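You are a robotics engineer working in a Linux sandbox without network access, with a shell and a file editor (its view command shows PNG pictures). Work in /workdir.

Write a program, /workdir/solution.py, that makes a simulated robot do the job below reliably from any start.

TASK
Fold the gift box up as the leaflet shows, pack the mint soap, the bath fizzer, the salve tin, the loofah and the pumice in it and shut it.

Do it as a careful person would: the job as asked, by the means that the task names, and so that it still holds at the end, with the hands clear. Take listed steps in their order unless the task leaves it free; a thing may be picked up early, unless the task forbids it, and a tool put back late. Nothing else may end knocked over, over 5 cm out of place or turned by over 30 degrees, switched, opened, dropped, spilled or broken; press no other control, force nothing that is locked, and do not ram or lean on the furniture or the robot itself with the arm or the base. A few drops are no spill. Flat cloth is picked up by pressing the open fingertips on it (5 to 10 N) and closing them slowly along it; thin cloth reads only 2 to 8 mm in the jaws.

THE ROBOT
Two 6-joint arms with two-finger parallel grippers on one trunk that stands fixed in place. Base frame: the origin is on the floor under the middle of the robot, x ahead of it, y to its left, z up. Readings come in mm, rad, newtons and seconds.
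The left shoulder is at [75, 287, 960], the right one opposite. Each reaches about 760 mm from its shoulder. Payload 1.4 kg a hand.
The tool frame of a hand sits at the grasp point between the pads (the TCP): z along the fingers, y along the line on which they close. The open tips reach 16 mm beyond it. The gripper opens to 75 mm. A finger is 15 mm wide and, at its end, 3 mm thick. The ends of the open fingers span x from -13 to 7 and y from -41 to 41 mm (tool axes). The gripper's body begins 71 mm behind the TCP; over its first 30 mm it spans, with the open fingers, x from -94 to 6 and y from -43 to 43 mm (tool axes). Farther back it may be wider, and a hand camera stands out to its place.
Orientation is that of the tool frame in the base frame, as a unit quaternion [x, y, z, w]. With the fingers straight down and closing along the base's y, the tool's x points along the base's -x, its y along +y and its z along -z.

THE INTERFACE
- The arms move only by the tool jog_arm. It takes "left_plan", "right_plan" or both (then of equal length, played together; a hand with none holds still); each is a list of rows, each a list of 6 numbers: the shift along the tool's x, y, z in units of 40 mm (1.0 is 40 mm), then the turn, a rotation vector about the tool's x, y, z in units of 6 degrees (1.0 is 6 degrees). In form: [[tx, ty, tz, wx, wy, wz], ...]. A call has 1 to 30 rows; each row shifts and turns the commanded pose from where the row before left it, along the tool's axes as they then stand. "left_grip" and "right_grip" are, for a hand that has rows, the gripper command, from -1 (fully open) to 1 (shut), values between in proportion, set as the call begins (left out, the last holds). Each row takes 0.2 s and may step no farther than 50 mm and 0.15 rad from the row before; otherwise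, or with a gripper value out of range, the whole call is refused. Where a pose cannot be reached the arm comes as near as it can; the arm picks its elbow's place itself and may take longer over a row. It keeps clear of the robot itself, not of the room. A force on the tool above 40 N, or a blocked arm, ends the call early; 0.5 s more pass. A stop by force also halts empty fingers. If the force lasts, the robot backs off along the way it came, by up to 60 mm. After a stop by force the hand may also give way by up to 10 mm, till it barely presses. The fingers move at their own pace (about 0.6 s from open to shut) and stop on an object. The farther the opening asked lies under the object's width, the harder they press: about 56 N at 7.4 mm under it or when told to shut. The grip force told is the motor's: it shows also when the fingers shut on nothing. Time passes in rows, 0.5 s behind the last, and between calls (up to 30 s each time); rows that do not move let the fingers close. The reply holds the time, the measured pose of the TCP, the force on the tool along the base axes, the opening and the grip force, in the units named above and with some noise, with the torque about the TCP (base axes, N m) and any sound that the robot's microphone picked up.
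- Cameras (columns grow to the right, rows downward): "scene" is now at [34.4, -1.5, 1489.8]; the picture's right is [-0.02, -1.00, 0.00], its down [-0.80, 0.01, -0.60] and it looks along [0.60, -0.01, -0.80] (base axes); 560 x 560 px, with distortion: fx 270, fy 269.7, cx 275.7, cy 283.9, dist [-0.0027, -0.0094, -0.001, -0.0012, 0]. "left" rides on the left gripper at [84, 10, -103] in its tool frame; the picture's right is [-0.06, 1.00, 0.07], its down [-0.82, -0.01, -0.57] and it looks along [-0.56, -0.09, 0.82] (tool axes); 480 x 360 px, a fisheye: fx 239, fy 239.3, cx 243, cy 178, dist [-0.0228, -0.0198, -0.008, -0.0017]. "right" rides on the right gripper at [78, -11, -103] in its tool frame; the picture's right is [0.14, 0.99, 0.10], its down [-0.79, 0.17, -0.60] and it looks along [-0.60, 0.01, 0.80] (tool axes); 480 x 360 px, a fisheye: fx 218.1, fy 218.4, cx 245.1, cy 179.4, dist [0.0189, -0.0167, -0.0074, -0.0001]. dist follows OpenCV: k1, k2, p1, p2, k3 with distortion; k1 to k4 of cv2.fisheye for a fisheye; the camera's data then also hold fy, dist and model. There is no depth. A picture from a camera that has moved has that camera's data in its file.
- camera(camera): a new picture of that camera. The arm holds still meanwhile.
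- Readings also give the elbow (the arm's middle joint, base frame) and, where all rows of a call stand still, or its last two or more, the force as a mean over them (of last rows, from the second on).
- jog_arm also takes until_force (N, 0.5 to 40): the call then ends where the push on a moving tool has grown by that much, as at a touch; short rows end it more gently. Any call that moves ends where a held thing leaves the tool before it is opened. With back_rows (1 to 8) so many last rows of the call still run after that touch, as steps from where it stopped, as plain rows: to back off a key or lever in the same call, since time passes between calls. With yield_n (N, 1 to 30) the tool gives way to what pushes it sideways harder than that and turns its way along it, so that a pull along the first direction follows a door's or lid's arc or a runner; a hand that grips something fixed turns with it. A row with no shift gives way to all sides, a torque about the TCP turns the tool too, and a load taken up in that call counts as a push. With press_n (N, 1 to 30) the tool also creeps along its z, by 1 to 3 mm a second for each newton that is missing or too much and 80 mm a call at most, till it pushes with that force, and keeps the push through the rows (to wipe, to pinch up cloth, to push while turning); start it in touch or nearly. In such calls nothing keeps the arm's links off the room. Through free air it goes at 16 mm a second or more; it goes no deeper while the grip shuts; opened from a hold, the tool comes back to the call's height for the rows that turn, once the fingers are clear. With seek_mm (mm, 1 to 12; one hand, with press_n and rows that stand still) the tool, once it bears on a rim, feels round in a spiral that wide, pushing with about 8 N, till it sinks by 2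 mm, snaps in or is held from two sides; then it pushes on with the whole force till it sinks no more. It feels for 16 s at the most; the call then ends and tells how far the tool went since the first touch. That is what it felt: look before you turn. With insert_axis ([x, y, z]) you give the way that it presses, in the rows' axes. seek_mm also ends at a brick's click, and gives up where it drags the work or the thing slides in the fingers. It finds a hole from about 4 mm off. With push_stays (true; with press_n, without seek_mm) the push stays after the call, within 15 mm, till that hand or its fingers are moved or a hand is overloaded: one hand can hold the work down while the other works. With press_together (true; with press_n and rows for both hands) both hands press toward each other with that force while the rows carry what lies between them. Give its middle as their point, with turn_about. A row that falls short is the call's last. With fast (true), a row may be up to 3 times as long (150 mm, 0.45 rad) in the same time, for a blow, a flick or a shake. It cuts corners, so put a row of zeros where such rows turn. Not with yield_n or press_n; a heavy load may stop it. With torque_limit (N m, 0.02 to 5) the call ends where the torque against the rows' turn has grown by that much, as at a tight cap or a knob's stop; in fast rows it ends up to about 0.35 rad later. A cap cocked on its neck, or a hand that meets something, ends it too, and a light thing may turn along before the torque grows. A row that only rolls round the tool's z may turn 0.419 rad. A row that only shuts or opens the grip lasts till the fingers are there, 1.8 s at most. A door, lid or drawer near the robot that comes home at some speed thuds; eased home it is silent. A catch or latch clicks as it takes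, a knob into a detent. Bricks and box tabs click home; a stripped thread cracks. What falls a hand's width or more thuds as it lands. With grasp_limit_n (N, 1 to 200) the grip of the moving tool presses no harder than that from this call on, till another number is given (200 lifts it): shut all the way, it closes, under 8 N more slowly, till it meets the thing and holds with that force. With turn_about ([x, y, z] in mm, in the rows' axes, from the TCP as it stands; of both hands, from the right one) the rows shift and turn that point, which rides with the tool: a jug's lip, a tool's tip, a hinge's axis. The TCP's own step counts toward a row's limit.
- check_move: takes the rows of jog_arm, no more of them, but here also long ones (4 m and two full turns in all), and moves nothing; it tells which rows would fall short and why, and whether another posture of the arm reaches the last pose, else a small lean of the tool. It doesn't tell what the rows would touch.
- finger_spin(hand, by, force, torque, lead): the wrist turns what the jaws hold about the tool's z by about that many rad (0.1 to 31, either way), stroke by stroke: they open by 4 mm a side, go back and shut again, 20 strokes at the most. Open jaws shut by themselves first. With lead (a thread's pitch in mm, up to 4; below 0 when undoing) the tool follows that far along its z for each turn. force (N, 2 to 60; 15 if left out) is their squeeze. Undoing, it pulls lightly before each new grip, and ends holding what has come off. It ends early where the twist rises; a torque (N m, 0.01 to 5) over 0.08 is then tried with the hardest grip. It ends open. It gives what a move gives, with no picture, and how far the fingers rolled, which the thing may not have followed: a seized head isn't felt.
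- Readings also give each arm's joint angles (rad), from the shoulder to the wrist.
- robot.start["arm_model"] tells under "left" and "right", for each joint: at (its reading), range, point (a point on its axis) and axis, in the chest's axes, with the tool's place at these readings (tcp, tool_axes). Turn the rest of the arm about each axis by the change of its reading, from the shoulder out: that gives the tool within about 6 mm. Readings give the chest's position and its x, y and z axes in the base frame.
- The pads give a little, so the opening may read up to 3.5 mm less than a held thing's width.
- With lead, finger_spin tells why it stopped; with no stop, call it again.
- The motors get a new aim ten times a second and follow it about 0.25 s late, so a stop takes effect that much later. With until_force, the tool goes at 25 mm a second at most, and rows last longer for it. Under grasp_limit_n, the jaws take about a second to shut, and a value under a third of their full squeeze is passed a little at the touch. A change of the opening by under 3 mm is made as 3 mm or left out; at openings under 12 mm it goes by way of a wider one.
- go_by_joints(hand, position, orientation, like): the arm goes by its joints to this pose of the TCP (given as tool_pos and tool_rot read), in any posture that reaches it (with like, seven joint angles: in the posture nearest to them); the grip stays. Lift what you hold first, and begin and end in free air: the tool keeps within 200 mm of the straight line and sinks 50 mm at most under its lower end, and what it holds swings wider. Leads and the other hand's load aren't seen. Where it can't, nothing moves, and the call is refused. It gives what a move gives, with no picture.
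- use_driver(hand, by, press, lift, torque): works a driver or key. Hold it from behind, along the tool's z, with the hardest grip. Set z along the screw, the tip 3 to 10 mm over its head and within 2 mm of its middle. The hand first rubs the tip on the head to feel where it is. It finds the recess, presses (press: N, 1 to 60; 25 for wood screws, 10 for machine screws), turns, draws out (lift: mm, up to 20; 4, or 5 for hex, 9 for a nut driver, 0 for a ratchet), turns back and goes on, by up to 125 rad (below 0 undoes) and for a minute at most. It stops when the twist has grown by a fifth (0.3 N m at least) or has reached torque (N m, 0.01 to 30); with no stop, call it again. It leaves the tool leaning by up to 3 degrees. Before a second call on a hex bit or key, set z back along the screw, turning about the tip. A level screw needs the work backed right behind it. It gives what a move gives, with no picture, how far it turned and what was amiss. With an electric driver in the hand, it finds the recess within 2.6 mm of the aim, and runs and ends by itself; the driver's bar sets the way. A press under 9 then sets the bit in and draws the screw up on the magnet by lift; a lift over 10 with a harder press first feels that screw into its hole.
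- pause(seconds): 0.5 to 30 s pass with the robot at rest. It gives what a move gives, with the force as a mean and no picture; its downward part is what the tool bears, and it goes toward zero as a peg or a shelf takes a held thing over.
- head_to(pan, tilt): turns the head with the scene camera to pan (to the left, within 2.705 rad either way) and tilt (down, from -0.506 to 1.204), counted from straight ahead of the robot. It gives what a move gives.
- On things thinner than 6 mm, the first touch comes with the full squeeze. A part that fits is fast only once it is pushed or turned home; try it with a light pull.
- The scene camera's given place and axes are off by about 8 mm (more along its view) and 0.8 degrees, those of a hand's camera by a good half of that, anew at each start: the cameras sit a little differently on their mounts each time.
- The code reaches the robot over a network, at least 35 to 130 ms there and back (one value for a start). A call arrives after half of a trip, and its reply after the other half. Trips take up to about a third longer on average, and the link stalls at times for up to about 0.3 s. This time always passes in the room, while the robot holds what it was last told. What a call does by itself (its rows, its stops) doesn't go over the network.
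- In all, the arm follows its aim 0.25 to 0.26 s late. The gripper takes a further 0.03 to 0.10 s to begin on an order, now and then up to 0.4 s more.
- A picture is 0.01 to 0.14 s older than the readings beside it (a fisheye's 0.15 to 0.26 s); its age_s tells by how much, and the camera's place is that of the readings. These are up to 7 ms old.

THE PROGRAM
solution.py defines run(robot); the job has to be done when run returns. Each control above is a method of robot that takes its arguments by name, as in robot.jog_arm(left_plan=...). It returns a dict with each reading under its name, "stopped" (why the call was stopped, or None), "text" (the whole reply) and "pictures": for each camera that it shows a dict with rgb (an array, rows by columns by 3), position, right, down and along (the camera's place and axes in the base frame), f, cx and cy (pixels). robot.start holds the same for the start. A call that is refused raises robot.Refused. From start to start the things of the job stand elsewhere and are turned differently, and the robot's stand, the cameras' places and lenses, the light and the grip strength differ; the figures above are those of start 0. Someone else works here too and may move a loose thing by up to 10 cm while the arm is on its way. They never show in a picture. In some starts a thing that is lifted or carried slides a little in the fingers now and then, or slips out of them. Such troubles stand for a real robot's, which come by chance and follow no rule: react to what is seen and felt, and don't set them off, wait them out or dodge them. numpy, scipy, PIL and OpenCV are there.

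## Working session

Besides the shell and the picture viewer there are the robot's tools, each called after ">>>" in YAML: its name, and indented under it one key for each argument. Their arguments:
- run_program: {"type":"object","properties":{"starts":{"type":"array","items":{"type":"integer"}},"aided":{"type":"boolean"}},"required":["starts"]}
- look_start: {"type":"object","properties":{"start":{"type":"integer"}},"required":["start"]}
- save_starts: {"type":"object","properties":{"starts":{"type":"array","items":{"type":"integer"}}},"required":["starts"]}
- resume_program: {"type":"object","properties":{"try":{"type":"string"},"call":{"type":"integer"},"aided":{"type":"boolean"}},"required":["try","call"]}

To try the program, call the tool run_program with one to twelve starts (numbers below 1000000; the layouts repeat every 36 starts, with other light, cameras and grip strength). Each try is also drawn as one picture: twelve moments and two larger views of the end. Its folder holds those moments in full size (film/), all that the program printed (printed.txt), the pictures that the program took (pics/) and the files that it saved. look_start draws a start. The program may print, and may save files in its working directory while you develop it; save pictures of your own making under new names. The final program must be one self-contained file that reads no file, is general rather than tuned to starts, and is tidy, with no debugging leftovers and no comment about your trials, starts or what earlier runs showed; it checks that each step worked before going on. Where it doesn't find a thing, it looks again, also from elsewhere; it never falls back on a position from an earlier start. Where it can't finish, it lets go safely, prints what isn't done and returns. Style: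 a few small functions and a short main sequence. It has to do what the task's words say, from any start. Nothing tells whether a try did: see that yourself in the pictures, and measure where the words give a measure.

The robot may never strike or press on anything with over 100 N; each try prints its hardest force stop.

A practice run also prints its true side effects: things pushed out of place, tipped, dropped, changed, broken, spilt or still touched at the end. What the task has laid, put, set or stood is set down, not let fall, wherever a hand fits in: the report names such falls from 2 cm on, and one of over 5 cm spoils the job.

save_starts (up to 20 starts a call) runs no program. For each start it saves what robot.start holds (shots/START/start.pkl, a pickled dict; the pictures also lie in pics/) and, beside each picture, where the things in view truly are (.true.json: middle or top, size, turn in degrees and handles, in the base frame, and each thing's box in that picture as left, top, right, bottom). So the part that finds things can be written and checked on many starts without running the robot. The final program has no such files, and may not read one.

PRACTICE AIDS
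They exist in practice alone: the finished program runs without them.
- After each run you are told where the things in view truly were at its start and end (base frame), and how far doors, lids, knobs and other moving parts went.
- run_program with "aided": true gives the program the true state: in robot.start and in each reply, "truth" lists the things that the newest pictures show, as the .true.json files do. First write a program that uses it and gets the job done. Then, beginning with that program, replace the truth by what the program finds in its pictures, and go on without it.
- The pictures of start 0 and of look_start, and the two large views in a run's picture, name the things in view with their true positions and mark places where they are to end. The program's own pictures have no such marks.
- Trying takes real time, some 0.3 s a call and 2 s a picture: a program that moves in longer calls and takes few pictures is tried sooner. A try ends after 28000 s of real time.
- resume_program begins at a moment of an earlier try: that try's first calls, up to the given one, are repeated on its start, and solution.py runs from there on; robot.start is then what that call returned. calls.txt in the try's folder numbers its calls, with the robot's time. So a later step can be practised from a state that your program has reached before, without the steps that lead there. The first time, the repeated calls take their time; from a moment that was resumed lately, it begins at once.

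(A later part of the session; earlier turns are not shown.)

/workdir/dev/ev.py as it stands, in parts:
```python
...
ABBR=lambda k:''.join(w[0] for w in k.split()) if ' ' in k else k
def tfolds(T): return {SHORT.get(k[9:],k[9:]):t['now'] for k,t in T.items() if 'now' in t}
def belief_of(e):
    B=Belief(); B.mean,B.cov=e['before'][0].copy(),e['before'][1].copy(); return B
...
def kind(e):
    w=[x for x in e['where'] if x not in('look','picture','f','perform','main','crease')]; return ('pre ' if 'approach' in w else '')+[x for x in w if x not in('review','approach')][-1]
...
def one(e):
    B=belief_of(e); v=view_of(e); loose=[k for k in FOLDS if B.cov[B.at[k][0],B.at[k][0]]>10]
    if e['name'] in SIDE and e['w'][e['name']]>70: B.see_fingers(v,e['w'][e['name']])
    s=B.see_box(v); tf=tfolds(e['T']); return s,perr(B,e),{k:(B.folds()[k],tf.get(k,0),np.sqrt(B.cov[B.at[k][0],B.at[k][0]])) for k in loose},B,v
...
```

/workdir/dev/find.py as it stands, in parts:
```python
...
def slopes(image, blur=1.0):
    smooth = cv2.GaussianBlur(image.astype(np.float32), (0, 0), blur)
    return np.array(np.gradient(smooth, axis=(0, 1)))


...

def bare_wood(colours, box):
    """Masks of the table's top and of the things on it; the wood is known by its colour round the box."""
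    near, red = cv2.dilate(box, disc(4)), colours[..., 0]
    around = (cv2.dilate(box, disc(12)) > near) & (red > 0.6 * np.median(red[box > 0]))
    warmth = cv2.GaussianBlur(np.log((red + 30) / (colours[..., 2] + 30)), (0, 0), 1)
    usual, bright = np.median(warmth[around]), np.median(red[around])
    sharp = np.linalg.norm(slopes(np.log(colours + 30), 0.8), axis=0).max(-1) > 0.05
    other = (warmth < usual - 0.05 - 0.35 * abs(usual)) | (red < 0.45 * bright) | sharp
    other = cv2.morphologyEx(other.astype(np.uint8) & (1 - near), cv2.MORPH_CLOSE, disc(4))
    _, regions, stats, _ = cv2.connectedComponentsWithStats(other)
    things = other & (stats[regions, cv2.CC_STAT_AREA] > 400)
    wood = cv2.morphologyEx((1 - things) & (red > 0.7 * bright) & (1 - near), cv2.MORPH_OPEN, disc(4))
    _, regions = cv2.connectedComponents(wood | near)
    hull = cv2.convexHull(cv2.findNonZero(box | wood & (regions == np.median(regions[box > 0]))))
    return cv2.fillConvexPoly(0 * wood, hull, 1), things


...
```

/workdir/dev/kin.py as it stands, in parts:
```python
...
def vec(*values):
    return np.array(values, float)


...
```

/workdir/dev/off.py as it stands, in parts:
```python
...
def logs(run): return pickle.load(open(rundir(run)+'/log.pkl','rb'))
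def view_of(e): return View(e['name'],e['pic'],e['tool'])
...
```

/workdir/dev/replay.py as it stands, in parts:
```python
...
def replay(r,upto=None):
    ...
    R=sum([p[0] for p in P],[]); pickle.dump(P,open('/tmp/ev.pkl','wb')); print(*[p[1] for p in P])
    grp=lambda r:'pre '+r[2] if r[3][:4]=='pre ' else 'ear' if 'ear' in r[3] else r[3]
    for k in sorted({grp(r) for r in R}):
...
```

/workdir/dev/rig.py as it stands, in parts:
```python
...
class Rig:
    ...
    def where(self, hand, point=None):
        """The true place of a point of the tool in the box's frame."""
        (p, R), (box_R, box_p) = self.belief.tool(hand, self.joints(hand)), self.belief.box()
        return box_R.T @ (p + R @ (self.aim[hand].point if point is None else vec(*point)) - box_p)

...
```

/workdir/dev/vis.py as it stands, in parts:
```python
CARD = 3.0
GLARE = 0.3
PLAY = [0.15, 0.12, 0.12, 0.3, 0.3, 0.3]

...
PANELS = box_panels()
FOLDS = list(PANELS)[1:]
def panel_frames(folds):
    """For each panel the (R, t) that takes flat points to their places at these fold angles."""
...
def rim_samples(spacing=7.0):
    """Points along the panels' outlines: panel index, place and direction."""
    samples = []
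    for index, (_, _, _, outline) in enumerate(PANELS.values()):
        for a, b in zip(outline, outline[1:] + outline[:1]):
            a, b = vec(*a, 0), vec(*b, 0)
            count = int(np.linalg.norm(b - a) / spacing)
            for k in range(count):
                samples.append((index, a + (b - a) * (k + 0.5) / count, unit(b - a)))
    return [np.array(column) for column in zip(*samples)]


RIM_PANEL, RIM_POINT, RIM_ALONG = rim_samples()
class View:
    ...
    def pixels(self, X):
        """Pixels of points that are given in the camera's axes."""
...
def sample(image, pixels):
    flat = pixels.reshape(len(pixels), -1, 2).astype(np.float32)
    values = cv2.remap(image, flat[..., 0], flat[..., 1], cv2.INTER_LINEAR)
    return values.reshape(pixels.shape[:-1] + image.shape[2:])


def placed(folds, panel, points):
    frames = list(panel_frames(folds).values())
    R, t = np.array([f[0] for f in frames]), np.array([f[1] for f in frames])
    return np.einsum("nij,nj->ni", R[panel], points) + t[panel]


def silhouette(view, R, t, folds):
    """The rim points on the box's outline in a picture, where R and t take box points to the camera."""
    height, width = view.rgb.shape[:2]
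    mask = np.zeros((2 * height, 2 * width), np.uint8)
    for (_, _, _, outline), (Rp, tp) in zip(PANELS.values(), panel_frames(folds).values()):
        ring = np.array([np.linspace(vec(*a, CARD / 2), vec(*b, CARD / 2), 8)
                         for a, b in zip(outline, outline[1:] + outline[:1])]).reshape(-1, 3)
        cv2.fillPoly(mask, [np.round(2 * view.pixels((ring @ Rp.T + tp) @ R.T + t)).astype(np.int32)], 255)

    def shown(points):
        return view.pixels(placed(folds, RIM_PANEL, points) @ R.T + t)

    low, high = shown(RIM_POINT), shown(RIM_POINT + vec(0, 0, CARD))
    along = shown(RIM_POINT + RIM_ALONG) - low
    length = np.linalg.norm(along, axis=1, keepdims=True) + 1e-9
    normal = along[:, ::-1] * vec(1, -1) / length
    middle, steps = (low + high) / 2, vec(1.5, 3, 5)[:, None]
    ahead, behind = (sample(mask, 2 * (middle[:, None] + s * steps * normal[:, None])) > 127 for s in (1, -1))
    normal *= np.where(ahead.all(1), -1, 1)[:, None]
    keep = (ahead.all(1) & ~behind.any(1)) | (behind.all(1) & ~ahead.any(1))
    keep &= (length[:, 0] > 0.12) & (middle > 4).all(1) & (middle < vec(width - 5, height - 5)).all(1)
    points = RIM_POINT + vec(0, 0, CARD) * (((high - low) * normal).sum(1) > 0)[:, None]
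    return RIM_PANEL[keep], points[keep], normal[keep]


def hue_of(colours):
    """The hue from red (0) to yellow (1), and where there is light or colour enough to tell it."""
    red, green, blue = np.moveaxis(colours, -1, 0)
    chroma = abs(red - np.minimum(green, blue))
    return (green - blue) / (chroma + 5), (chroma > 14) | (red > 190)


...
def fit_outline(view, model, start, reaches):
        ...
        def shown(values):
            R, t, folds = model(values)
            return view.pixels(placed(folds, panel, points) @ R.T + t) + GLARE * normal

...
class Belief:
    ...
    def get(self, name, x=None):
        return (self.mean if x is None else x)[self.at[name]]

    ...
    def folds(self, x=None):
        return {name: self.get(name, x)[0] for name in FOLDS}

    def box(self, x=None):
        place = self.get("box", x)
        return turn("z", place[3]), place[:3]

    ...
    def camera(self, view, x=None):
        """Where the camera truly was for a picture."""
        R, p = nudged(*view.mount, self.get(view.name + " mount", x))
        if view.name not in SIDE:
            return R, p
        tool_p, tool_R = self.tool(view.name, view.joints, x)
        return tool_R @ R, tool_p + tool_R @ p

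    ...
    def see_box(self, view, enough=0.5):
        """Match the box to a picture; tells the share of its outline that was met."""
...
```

```bash
cd /workdir && python3 - <<'E'
s=open('/workdir/dev/vis.py').read()
s=s.replace("points = RIM_POINT + vec(0, 0, CARD) * (((high - low) * normal).sum(1) > 0)[:, None]","points = RIM_POINT + vec(0, 0, CARD / 2) * (1 + KK * np.sign(((high - low) * normal).sum(1)))[:, None]").replace("GLARE = 0.3","GLARE = 0.3\nKK = 1")
open('/workdir/dev/vis.py','w').write(s)
s=open('/workdir/dev/replay.py').read()
s=s.replace("    grp=lambda r:","    fe=np.array([a-b for r in R if r[3]!='shut_lid' for a,b in r[6].values()]); pe=np.array([np.hypot(*r[5][:2]) for r in R if r[1]>6])\n    print('ALL share %.3f pos %.2f %.2f fold bias %.1f sd %.1f'%(np.mean([r[4] for r in R]),np.nanmean(pe),np.nanpercentile(pe,95),fe.mean(),fe.std()))\n    if os.environ.get('X'): sys.exit()\n    grp=lambda r:")
open('/workdir/dev/replay.py','w').write(s)
E
export OMP_NUM_THREADS=1; for x in "KK=1" "KK=0" "KK=-1" "KK=0;GLARE=0"; do echo $x; X=$x python3 dev/replay.py 85_17 88_14 86_0 86_32 88_7 2>&1 | grep -v Warn; done
```

```text
KK=1
[ 2.9  2.  -1.5 -0.8] [-0.5  8.3 -2.7  0.1] [-5.2 -1.3 -5.6  0.4] [ 2.4  3.3 -1.9  0. ] [-6.2  3.8 -4.1 -0.4]
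ALL share 0.865 pos 2.38 5.45 fold bias 1.9 sd 2.6
KK=0
[ 2.7  1.1 -1.1 -0.8] [-0.8  8.7 -3.3  0. ] [-6.2 -1.6 -3.9  0.3] [ 1.7  2.7 -0.7  0. ] [-7.1  2.6 -2.4 -0.5]
ALL share 0.877 pos 2.12 5.66 fold bias 1.0 sd 2.1
KK=-1
[ 2.4  1.2 -1.1 -0.8] [-1.9  8.4 -3.1 -0.1] [-7.8 -1.5 -3.1  0.3] [ 0.4  1.  -0.1  0.1] [-7.7  1.2 -1.2 -0.6]
ALL share 0.859 pos 2.18 6.17 fold bias 0.5 sd 2.6
KK=0;GLARE=0
[ 2.3 -0.2 -1.3 -0.9] [-1.2  8.  -3.2  0. ] [-7.3 -1.6 -3.8  0.2] [ 0.9  1.7 -0.9  0. ] [-7.8  0.9 -1.9 -0.5]
ALL share 0.875 pos 2.06 5.52 fold bias 1.2 sd 2.1
```

```bash
cd /workdir && python3 - <<'E'
s=open('/workdir/dev/vis.py').read()
s=s.replace("GLARE = 0.3\nKK = 1\n","").replace(" + GLARE * normal","")
a=s.index("    def shown(points):\n        return view.pixels(placed(folds, RIM_PANEL"); b=s.index("def hue_of")
s=s[:a]+'''    middle, further = (view.pixels(placed(folds, RIM_PANEL, points) @ R.T + t) for points in (RIM_POINT, RIM_POINT + RIM_ALONG))
    length = np.linalg.norm(further - middle, axis=1, keepdims=True) + 1e-9
    normal, steps = (further - middle)[:, ::-1] * vec(1, -1) / length, vec(1.5, 3, 5)[:, None]
    ahead, behind = (sample(mask, 2 * (middle[:, None] + s * steps * normal[:, None])) > 127 for s in (1, -1))
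    normal *= np.where(ahead.all(1), -1, 1)[:, None]
    keep = (ahead.all(1) & ~behind.any(1)) | (behind.all(1) & ~ahead.any(1))
    keep &= (length[:, 0] > 0.12) & (middle > 4).all(1) & (middle < vec(width - 5, height - 5)).all(1)
    return RIM_PANEL[keep], RIM_POINT[keep], normal[keep]


'''+s[b:]
s=s.replace("            a, b = vec(*a, 0), vec(*b, 0)\n","            a, b = vec(*a, CARD / 2), vec(*b, CARD / 2)\n")
open('/workdir/dev/vis.py','w').write(s)
s=open('/workdir/dev/find.py').read()
s=s.replace('''def bare_wood''','''def ear_angle(belief, view, name):
    """The angle at which a picture best shows the cut top edge of an ear."""
    (camera_R, camera_p), (box_R, box_p) = belief.camera(view), belief.box()
    contrast = np.linalg.norm(slopes(np.log(view.rgb[..., 1] + 30), 0.7), axis=0).clip(max=0.12)
    edge = np.linspace((85, 144, CARD / 2), (112, 144, CARD / 2), 12) * (*np.sign(PANELS[name][3][0]), 1)

    def clearness(angle):
        R, t = panel_frames({**belief.folds(), name: angle})[name]
        return sample(contrast, view.pixels(((edge @ R.T + t) @ box_R.T + box_p - camera_p) @ camera_R)[None]).mean()

    return max(range(-24, 112, 2), key=clearness)


def bare_wood''')
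open('/workdir/dev/find.py','w').write(s)
E
cat > /tmp/h3.py <<'E'
exec(open('/workdir/dev/ev.py').read().split("if __name__")[0])
for r in ('85_17','85_0','85_14','88_14','86_0','86_14','86_32','88_7'):
    o=[];o2=[]
    for i,e in enumerate(logs(r)):
        if kind(e) in('tuck_ear','push_ear'):
            s,pe,f,B,v=one(e)
            o+=[f'{ABBR(k)} {ear_angle(B,v,k)}/{x[1]:.0f}' for k,x in f.items() if 'ear' in k]
        if e['name']=='scene' and i>30 and len(o2)<4:
            B=belief_of(e); v=view_of(e); B.see_box(v); o2+=[f"{ear_angle(B,v,k)}/{tfolds(e['T'])[k]:.0f}" for k in FOLDS if 'back ear' in k]
    print(r,*o,'|',*o2)
E
python3 /tmp/h3.py
```

```text
85_17 lbe 90/84 lfe 78/82 rbe 82/82 rfe 86/84 | -22/84 86/83 -20/84 86/83
85_0 lbe 88/83 lfe 78/82 rbe 16/6 rfe 12/1 | 82/82 4/4 82/82 10/4
85_14 lbe 92/86 lfe 74/80 rbe 10/11 rfe 12/1 | 78/76 16/12 80/76 16/12
88_14 rbe 4/81 lbe -8/83 lfe 84/86 rfe 88/87 | 68/80 84/81 66/80 84/81
86_0 lbe 88/84 rbe 84/85 lfe 28/20 rfe 14/15 |
86_14 lbe 88/80 rbe 90/83 lfe 18/15 rfe 10/14 |
86_32 lbe 92/83 rbe 86/81 lfe 88/88 rfe 76/74 |
88_7 rbe 98/94 lbe -6/84 |
```

```bash
cd /workdir && sed -i 's|    return max(range(-24, 112, 2), key=clearness)|    return round(max(map(clearness,range(70,106,2)))/max(map(clearness,range(-20,56,2))),1)|' dev/find.py && python3 /tmp/h3.py | sed 's/\.\([0-9]\)[0-9]*/.\1/g'; sed -i 's|    return round(max(map(clearness.*|    return max(range(-20, 106, 2), key=lambda angle: clearness(angle) * (1.3 if angle > 68 else 1))|' dev/find.py
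```

```text
85_17 lbe 2.2/84 lfe 1.6/82 rbe 3.7/82 rfe 2.2/84 | 1.0/84 4.0/83 1.0/84 4.0/83
85_0 lbe 2.4/83 lfe 1.2/82 rbe 0.3/6 rfe 1.0/1 | 2.0/82 0.8/4 2.2/82 0.6/4
85_14 lbe 2.2/86 lfe 1.3/80 rbe 0.2/11 rfe 0.8/1 | 2.7/76 0.6/12 2.7/76 0.6/12
88_14 rbe 1.0/81 lbe 1.0/83 lfe 9.1/86 rfe 3.2/87 | 1.2/80 4.5/81 1.2/80 4.4/81
86_0 lbe 2.5/84 rbe 1.7/85 lfe 0.6/20 rfe 0.6/15 |
86_14 lbe 5.6/80 rbe 2.2/83 lfe 0.5/15 rfe 0.6/14 |
86_32 lbe 1.2/83 rbe 1.8/81 lfe 2.5/88 rfe 3.7/74 |
88_7 rbe 4.4/94 lbe 1.0/84 |
```

```bash
cd /workdir; wc -l dev/*.py; cat dev/kin.py dev/vis.py
```

```text
  117 dev/dbg.py
   46 dev/dry.py
   36 dev/e1.py
   17 dev/e2.py
   42 dev/ev.py
   15 dev/feas.py
  196 dev/find.py
  272 dev/job.py
  122 dev/kin.py
    7 dev/mk.py
   15 dev/mont.py
   30 dev/off.py
  164 dev/pack.py
  168 dev/plan.py
   43 dev/replay.py
  246 dev/rig.py
    8 dev/tab.py
   14 dev/tops.py
  306 dev/vis.py
 1864 total
import re
from functools import partial
from itertools import product

import cv2
import numpy as np
from numpy.lib.stride_tricks import sliding_window_view
from scipy.optimize import least_squares
from scipy.spatial.transform import Rotation as Rot

SIDE = {"left": 1.0, "right": -1.0}
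OTHER = {"left": "right", "right": "left"}
JOINT_RANGE = np.array([[-2.583, 3.019], [-1.536, 2.059], [0.035, 3.054],
                        [-1.536, 1.536], [0.035, 3.107], [-2.059, 2.059]])
UPPER_ARM, FOREARM, FOREARM_BEND = 264.0, np.hypot(245, 60), np.arctan2(60, 245)
HAND_PARTS = np.array([[84, 0, -104, 30], [30, 0, -135, 22], [-44, 0, -122, 36], [-44, 0, -166, 42], [-15, 0, -30, 24],
                       [-78, 28, -88, 20], [-78, -28, -88, 20], [-10, 28, -88, 20], [-10, -28, -88, 20]], float)
ARM_RADII = np.r_[65, 60, 50, 45, 45, 48, 45, HAND_PARTS[:, 3]]
SHOULDER = {hand: np.array([60, 300 * side, 960]) for hand, side in SIDE.items()}
WRIST = np.array([44.0, 0, 166.3])
STIFFNESS = np.array([80, 80, 80, 10, 10, 10]) * 1000.0
PLATE_FRONT, PLATE_TOP = 165.0, 900.0
DOWN = np.diag([-1.0, 1.0, -1.0])


def vec(*values):
    return np.array(values, float)


def unit(v):
    return np.asarray(v, float) / np.linalg.norm(v)


def sin(degrees):
    return np.sin(np.radians(degrees))


def cos(degrees):
    return np.cos(np.radians(degrees))


def turn(axis, degrees):
    """Rotation matrix about a named axis or a vector."""
    axis = np.eye(3)["xyz".index(axis)] if isinstance(axis, str) else unit(axis)
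    return cv2.Rodrigues(axis * np.radians(degrees))[0]


def joints_for(hand, p, R):
    """The six joint angles that put the tool at a pose (or at each of many), or stretch the arm toward it."""
    side = SIDE[hand]
    x, y, z = np.moveaxis(p - R @ WRIST - SHOULDER[hand], -1, 0)
    azimuth = np.arctan2(y, x)
    c, s = np.cos(azimuth)[..., None], np.sin(azimuth)[..., None]
    ahead, aside = c * R[..., 0, :] + s * R[..., 1, :], c * R[..., 1, :] - s * R[..., 0, :]
    pitch = np.arctan2(-R[..., 2, 2], ahead[..., 2])
    yaw, roll = np.arcsin(np.clip(aside[..., 2], -1, 1)), np.arctan2(aside[..., 0], aside[..., 1])
    out, up = np.hypot(x, y) - 20 - 74 * np.cos(pitch), z + 74 * np.sin(pitch)
    cosine = (out ** 2 + up ** 2 - UPPER_ARM ** 2 - FOREARM ** 2) / (2 * UPPER_ARM * FOREARM)
    bend = np.arccos(np.clip(cosine, -1, 1))
    shoulder = np.arctan2(out, up) - np.arctan2(FOREARM * np.sin(bend), UPPER_ARM + FOREARM * np.cos(bend))
    elbow = bend + FOREARM_BEND - np.maximum(cosine - 1, 0)
    return np.stack([-side * azimuth, shoulder, elbow, pitch - shoulder - elbow + np.pi / 2,
                     np.pi / 2 + side * yaw, -side * roll], -1)


def hand_balls(p, R):
    return HAND_PARTS[:, :3] @ np.swapaxes(R, -1, -2) + p[..., None, :]


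def off_plate(p, R):
    """How far the hand's parts keep from the robot's own mounting plate."""
    parts = hand_balls(p, R)
    return np.maximum(parts[..., 0] - PLATE_FRONT, parts[..., 2] - PLATE_TOP) - HAND_PARTS[:, 3]


def margins(hand, p, R):
    """What is left at a pose to each joint's limit (degrees) and to the plate (mm)."""
    q = joints_for(hand, p, R)
    return np.concatenate([np.degrees(q - JOINT_RANGE[:, 0]), np.degrees(JOINT_RANGE[:, 1] - q),
                           np.degrees(q[..., 2:3] - 0.5), off_plate(p, R)], -1)


def slack(hand, p, R):
    return margins(hand, p, R).min(-1)


def arm_balls(hand, p, R):
    """The middles of balls that cover the forearm and the hand."""
    q = np.moveaxis(joints_for(hand, p, R), -1, 0)[..., None]
    fore, pitch, swing = q[1] + q[2] - FOREARM_BEND, q[1] + q[2] + q[3] - np.pi / 2, -SIDE[hand] * q[0]
    along, motor = FOREARM * vec(0, 0.2, 0.4, 0.6, 0.8, 1, 1), vec(0, 0, 0, 0, 0, 0, 92)
    out = 20 + UPPER_ARM * np.sin(q[1]) + along * np.sin(fore) + motor * np.cos(pitch - 0.74)
    up = UPPER_ARM * np.cos(q[1]) + along * np.cos(fore) - motor * np.sin(pitch - 0.74)
    forearm = np.stack([out * np.cos(swing), out * np.sin(swing), up], -1) + SHOULDER[hand]
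    return np.concatenate([forearm, hand_balls(p, R)], -2)


def gap(one, other):
    """The clearance between the balls of two arms."""
    apart = np.linalg.norm(one[..., None, :] - other[..., None, :, :], axis=-1)
    return (apart - ARM_RADII[:, None] - ARM_RADII).min((-1, -2))


def pose_for(hand, q):
    """The tool's pose at six joint angles, or at each of many sets."""
    side, q = SIDE[hand], q.T
    fore, pitch, swing = q[1] + q[2] - FOREARM_BEND, q[1] + q[2] + q[3] - np.pi / 2, -side * q[0]
    out = 20 + UPPER_ARM * np.sin(q[1]) + FOREARM * np.sin(fore) + 74 * np.cos(pitch)
< truncated lines 188-200 >
... + swing * torque).sum(-1))
    return q + np.transpose(work) / 1e-5 / STIFFNESS
CARD = 3.0
PLAY = [0.15, 0.12, 0.12, 0.3, 0.3, 0.3]


def mirrored(half):
    return list(half) + [(u, -v) for u, v in reversed(half)]


def box_panels():
    """name: (parent, a point of the hinge, its axis, outline), all on the flat blank.

    The box's frame has its origin on the table under the middle of the floor,
    u from the front wall to the lid, v to the left and w up.
    """
    panels = {
        "floor": (None, None, None, mirrored([(-76.5, 96.5), (76.5, 96.5)])),
        "front": ("floor", (-76.5, 0), (0, 1), mirrored([(-126, 98), (-76.5, 98)])),
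        "top": ("front", (-126, 0), (0, 1), mirrored([(-132.5, 94.5), (-126, 94.5)])),
        "inner": ("top", (-132.5, 0), (0, 1), mirrored(
            [(-178.6, 35), (-181.8, 37), (-181.8, 69), (-178.6, 71), (-178.6, 91), (-132.5, 94.5)])),
        "back": ("floor", (76.5, 0), (0, -1), mirrored([(76.5, 97), (126, 97)])),
        "lid": ("back", (126, 0), (0, -1), mirrored([(126, 91.5), (268.5, 91.5)])),
        "flap": ("lid", (268.5, 0), (0, -1), mirrored([(268.5, 87), (309, 75)])),
    }
    for name, s in SIDE.items():
        def on_side(points):
            return [(u, s * v) for u, v in points][::int(s)]
        panels[name + " side"] = ("floor", (0, 96.5 * s), (s, 0), on_side(
            [(-73.2, 96.5), (-73.2, 146), (73.2, 146), (73.2, 96.5)]))
        panels[name + " front ear"] = (name + " side", (-73.2, 0), (0, 1), on_side(
            [(-132, 100), (-132, 134), (-114, 144.3), (-73.2, 144.3), (-73.2, 100)]))
        panels[name + " back ear"] = (name + " side", (73.2, 0), (0, -1), on_side(
            [(73.2, 99.5), (73.2, 144), (110, 144), (128.2, 133), (128.2, 99.5)]))
        panels[name + " wing"] = ("lid", (0, 91.5 * s), (s, 0), on_side(
            [(131, 91.5), (134, 102), (142, 112), (156, 123), (177, 132.3), (246, 132.3), (262, 91.5)]))
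    return panels


PANELS = box_panels()
FOLDS = list(PANELS)[1:]


def panel_frames(folds):
    """For each panel the (R, t) that takes flat points to their places at these fold angles."""
    frames = {"floor": (np.eye(3), np.zeros(3))}
    for name, (parent, point, axis, _) in PANELS.items():
        if parent:
            R, t = frames[parent]
            hinge, own = vec(*point, CARD / 2), turn(vec(*axis, 0), folds.get(name, 0.0))
            frames[name] = (R @ own, R @ (hinge - own @ hinge) + t)
    return frames


def rim_samples(spacing=7.0):
    """Points along the panels' outlines: panel index, place and direction."""
    samples = []
    for index, (_, _, _, outline) in enumerate(PANELS.values()):
        for a, b in zip(outline, outline[1:] + outline[:1]):
            a, b = vec(*a, CARD / 2), vec(*b, CARD / 2)
            count = int(np.linalg.norm(b - a) / spacing)
            for k in range(count):
                samples.append((index, a + (b - a) * (k + 0.5) / count, unit(b - a)))
    return [np.array(column) for column in zip(*samples)]


RIM_PANEL, RIM_POINT, RIM_ALONG = rim_samples()


class View:
    """One picture with its lens; mount is the camera's given place on its hand, or else in the base frame."""

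    def __init__(self, name, picture, tool=None):
        self.name, self.lens = name, picture
        self.rgb = picture["rgb"].astype(np.float32)
        R = Rot.from_matrix(np.array([picture[k] for k in ("right", "down", "along")]).T).as_matrix()
        self.mount = (R, vec(*picture["position"]))
        if tool:
            self.mount = (tool[1].T @ R, tool[1].T @ (self.mount[1] - tool[0]))
            self.joints = joints_for(name, *tool)

    def pixels(self, X):
        """Pixels of points that are given in the camera's axes."""
        lens, d = self.lens, self.lens["dist"]
        if lens["model"] == "fisheye":
            radius = np.hypot(X[..., 0], X[..., 1]) + 1e-9
            angle = np.arctan2(radius, X[..., 2])
            t = np.minimum(angle, 1.25) ** 2
            scale = angle * (1 + t * (d[0] + t * (d[1] + t * (d[2] + t * d[3])))) / radius
            x, y = X[..., 0] * scale, X[..., 1] * scale
        else:
            depth = np.maximum(X[..., 2], 1.0)
            a, b = X[..., 0] / depth, X[..., 1] / depth
            r = np.minimum(a * a + b * b, 3.0)
            scale = 1 + r * (d[0] + r * (d[1] + r * d[4]))
            x = a * scale + 2 * d[2] * a * b + d[3] * (r + 2 * a * a)
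            y = b * scale + d[2] * (r + 2 * b * b) + 2 * d[3] * a * b
        return np.stack([lens["f"] * x + lens["cx"], lens["fy"] * y + lens["cy"]], -1)


def sample(image, pixels):
    flat = pixels.reshape(len(pixels), -1, 2).astype(np.float32)
    values = cv2.remap(image, flat[..., 0], flat[..., 1], cv2.INTER_LINEAR)
    return values.reshape(pixels.shape[:-1] + image.shape[2:])


def placed(folds, panel, points):
    frames = list(panel_frames(folds).values())
    R, t = np.array([f[0] for f in frames]), np.array([f[1] for f in frames])
    return np.einsum("nij,nj->ni", R[panel], points) + t[panel]


def silhouette(view, R, t, folds):
    """The rim points on the box's outline in a picture, where R and t take box points to the camera."""
    height, width = view.rgb.shape[:2]
    mask = np.zeros((2 * height, 2 * width), np.uint8)
    for (_, _, _, outline), (Rp, tp) in zip(PANELS.values(), panel_frames(folds).values()):
        ring = np.array([np.linspace(vec(*a, CARD / 2), vec(*b, CARD / 2), 8)
                         for a, b in zip(outline, outline[1:] + outline[:1])]).reshape(-1, 3)
        cv2.fillPoly(mask, [np.round(2 * view.pixels((ring @ Rp.T + tp) @ R.T + t)).astype(np.int32)], 255)

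    middle, further = (view.pixels(placed(folds, RIM_PANEL, points) @ R.T + t) for points in (RIM_POINT, RIM_POINT + RIM_ALONG))
    length = np.linalg.norm(further - middle, axis=1, keepdims=True) + 1e-9
    normal, steps = (further - middle)[:, ::-1] * vec(1, -1) / length, vec(1.5, 3, 5)[:, None]
    ahead, behind = (sample(mask, 2 * (middle[:, None] + s * steps * normal[:, None])) > 127 for s in (1, -1))
    normal *= np.where(ahead.all(1), -1, 1)[:, None]
    keep = (ahead.all(1) & ~behind.any(1)) | (behind.all(1) & ~ahead.any(1))
    keep &= (length[:, 0] > 0.12) & (middle > 4).all(1) & (middle < vec(width - 5, height - 5)).all(1)
    return RIM_PANEL[keep], RIM_POINT[keep], normal[keep]


def hue_of(colours):
    """The hue from red (0) to yellow (1), and where there is light or colour enough to tell it."""
    red, green, blue = np.moveaxis(colours, -1, 0)
    chroma = abs(red - np.minimum(green, blue))
    return (green - blue) / (chroma + 5), (chroma > 14) | (red > 190)


def edge_offsets(view, pixels, normal, reach):
    """How far along each normal the card's edge lies in the picture, how clear it is, and whether no finger hides it.

    In light and in shade the card is less yellow than the wood; the whole change of colour then places the edge exactly.
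    """
    window = 2 * int(3 + reach / 4)
    steps = np.arange(-2 * reach - window, 2 * reach + window + 1) / 2
    across = normal[:, ::-1] * vec(1, -1)
    line = pixels[:, None] + steps[:, None] * normal[:, None]
    colours = np.mean([sample(view.rgb, line + k * across[:, None]) for k in range(-3, 4)], 0)
    hue, lit = hue_of(colours)
    card, wood = max(np.percentile(hue[:, :window], 40), -0.05), np.percentile(hue[:, -window:], 60)
    cardlike = np.where(lit, np.clip(1 - (hue - card) / np.clip(wood - card, 0.08, 0.36), 0.15, 0.85), 0.5)
    before, after = (sliding_window_view(cardlike, window, 1)[:, part].mean(-1) for part in (slice(-window - 1), slice(window + 1, None)))
    score = np.minimum(before - 0.5, 0.5 - after) + (before - after) / 2
    best = np.argmax(score * (1 - 0.3 * (steps[window:-window] / reach) ** 2), 1)
    rows, at = np.arange(len(best)), best + window
    near = colours[rows[:, None], at[:, None] + np.arange(-5, 6)]
    change = (np.diff(near, axis=1) ** 2).sum(-1) ** 2 + 1e-6
    fine = change @ np.arange(-2.25, 2.3, 0.5) / change.sum(1)
    return steps[at] + fine, np.clip(3 * score[rows, best] - 0.5, 0, 1), lit[:, len(steps) // 2 + vec(-6, 0, 6).astype(int)].all(1)


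def fit_outline(view, model, start, reaches):
    """Fit model(z) -> (R, t, folds) to the box's outline, where z is standard normal beforehand.

    Gives z, what the picture tells about it (an information matrix) and the share of the outline that was met.
    """
    z = start.copy()
    for reach in reaches:
        panel, points, normal = silhouette(view, *model(z))
        if len(points) < 12:
            return z, None, 0.0

        def shown(values):
            R, t, folds = model(values)
            return view.pixels(placed(folds, panel, points) @ R.T + t)

        pixels = shown(z)
        offsets, clear, lit = edge_offsets(view, pixels, normal, reach)
        J = np.array([((shown(z + d) - pixels) * normal).sum(1) / 0.01 for d in 0.01 * np.eye(len(z))]).T
        change = np.zeros(len(z))
        for scale in reach * vec(1.5, 0.9, 0.6, 0.45, 0.3, 0.3):
            weight = clear / (1 + ((offsets - J @ change) / scale) ** 2) ** 2 / (0.3 * reach) ** 2
            information = J.T @ (J * weight[:, None])
            change = np.linalg.solve(information + np.eye(len(z)), J.T @ (weight * offsets) - z)
        z = z + change
    met = (clear > 0.3) & (np.abs(offsets - J @ change) < 1.6)
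    return z, information, met.sum() / max((lit | met).sum(), 0.6 * len(met), 12)


def nudged(R, t, x):
    """A frame shifted by x[:3] (mm) and turned by x[3:6] (degrees) in its own axes."""
    return R @ Rot.from_rotvec(np.radians(x[3:6])).as_matrix(), t + R @ x[:3]


def fingertip(view, guess):
    """The pixel of the point of the dark finger near a guess, or None against a dark ground."""
    grid = np.stack(np.meshgrid(np.arange(-26, 26, 0.25), np.arange(-26, 30, 0.25)), -1) + guess
    red = sample(view.rgb[..., 0], grid)
    bright, dark = np.percentile(red[:100], 30), np.percentile(red, 4)
    if bright < 2.5 * dark + 20:
        return None
    _, labels, stats, _ = cv2.connectedComponentsWithStats((red < (bright + dark) / 2).astype(np.uint8))
    finger = 1 + np.argmax(stats[1:, 4])
    top = stats[finger, 1]
    if top == 0 or top + stats[finger, 3] < len(red):
        return None
    columns = np.nonzero(labels[top:top + 8] == finger)[1]
    return vec(grid[0, columns, 0].mean(), grid[top, 0, 1])


class Belief:
    """A Kalman filter over the box's place and folds and the errors of the arms and cameras."""

    def __init__(self):
        spreads = {"box": [15, 15, 8, 3], "scene mount": [5, 5, 12, 0.7, 0.7, 0.7]}
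        for hand in SIDE:
            spreads[hand + " joints"] = [1, 1, 1, 2.2, 2.2, 3.2]
            spreads[hand + " play"] = PLAY
            spreads[hand + " foot"] = [6, 6, 2]
            spreads[hand + " mount"] = [2.6, 2.6, 7, 0.4, 0.4, 0.4]
        spreads.update({name: [0.0] for name in FOLDS})
        ends = np.cumsum([len(s) for s in spreads.values()])
        self.at = {name: np.arange(end - len(s), end) for (name, s), end in zip(spreads.items(), ends)}
        self.mean = np.zeros(ends[-1])
        self.cov = np.diag(np.concatenate(list(spreads.values())) ** 2.0)

    def get(self, name, x=None):
        return (self.mean if x is None else x)[self.at[name]]

    def reset(self, name, value, spread):
        at = self.at[name]
        self.mean[at], self.cov[at], self.cov[:, at] = value, 0, 0
        self.cov[at, at] = np.square(spread)

    def loosen(self, name, spread):
        self.cov[self.at[name], self.at[name]] += np.square(spread)

    def folds(self, x=None):
        return {name: self.get(name, x)[0] for name in FOLDS}

    def box(self, x=None):
        place = self.get("box", x)
        return turn("z", place[3]), place[:3]

    def joint_error(self, hand, x=None):
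        return np.radians(self.get(hand + " joints", x) + self.get(hand + " play", x))

    def tool(self, hand, q, x=None):
        """Where the tool truly is at these joint readings."""
        p, R = pose_for(hand, q + self.joint_error(hand, x))
        return p + self.get(hand + " foot", x), R

    def camera(self, view, x=None):
        """Where the camera truly was for a picture."""
        R, p = nudged(*view.mount, self.get(view.name + " mount", x))
        if view.name not in SIDE:
            return R, p
        tool_p, tool_R = self.tool(view.name, view.joints, x)
        return tool_R @ R, tool_p + tool_R @ p

    def observe(self, predict, seen, noise):
        """Take in a measurement that predict(x) foretells, unless it is far off."""
        expected = predict(self.mean)
        H = np.array([(predict(self.mean + d) - expected) / 1e-3 for d in 1e-3 * np.eye(len(self.mean))]).T
        inverse = np.linalg.inv(H @ self.cov @ H.T + noise ** 2 * np.eye(len(H)))
        if (seen - expected) @ inverse @ (seen - expected) > 25:
            return False
        gain = self.cov @ H.T @ inverse
        self.mean, self.cov = self.mean + gain @ (seen - expected), self.cov - gain @ H @ self.cov
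        return True

    def see_fingers(self, view, opening):
        """Place the hand's camera by the two fingertips in its picture."""
        tips = np.array([[6.0, s * (opening / 2 + 1.6), 16.0] for s in (-1, 1)])

        def predict(x):
            R, p = nudged(*view.mount, self.get(view.name + " mount", x))
            return view.pixels((tips - p) @ R).ravel()

        found = [fingertip(view, guess) for guess in predict(self.mean).reshape(2, 2)]
        return all(tip is not None for tip in found) and self.observe(predict, np.ravel(found), 0.8)

    def see_box(self, view, enough=0.5):
        """Match the box to a picture; tells the share of its outline that was met."""
        used = np.concatenate([at for name, at in self.at.items()
                               if name == "box" or name in FOLDS or name.startswith(view.name)])
        sizes, axes = np.linalg.eigh(self.cov[np.ix_(used, used)])
        basis = self.cov[:, used] @ axes[:, sizes > 1e-5] / np.sqrt(sizes[sizes > 1e-5])

        def model(z):
            x = self.mean + basis @ z
            (camera_R, camera_p), (box_R, box_p) = self.camera(view, x), self.box(x)
            return camera_R.T @ box_R, camera_R.T @ (box_p - camera_p), self.folds(x)

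        count = basis.shape[1]
        starts = [np.zeros(count)] * 2 + list(np.random.default_rng(0).normal(size=(8, count)))
        best = (None, None, 0.0)
        for k, start in enumerate(starts):
            fit = fit_outline(view, model, start, (20, 13, 8, 5, 3, 3) if k else (8, 5, 3, 3))
            best = fit if fit[2] > best[2] + 0.01 else best
            if best[2] > 0.95 - 0.03 * k:
                break
        z, information, share = best
        if share >= enough:
            gained = np.eye(count) - np.linalg.inv(information + np.eye(count))
            self.mean, self.cov = self.mean + basis @ z, self.cov - basis @ gained @ basis.T
        return share
```

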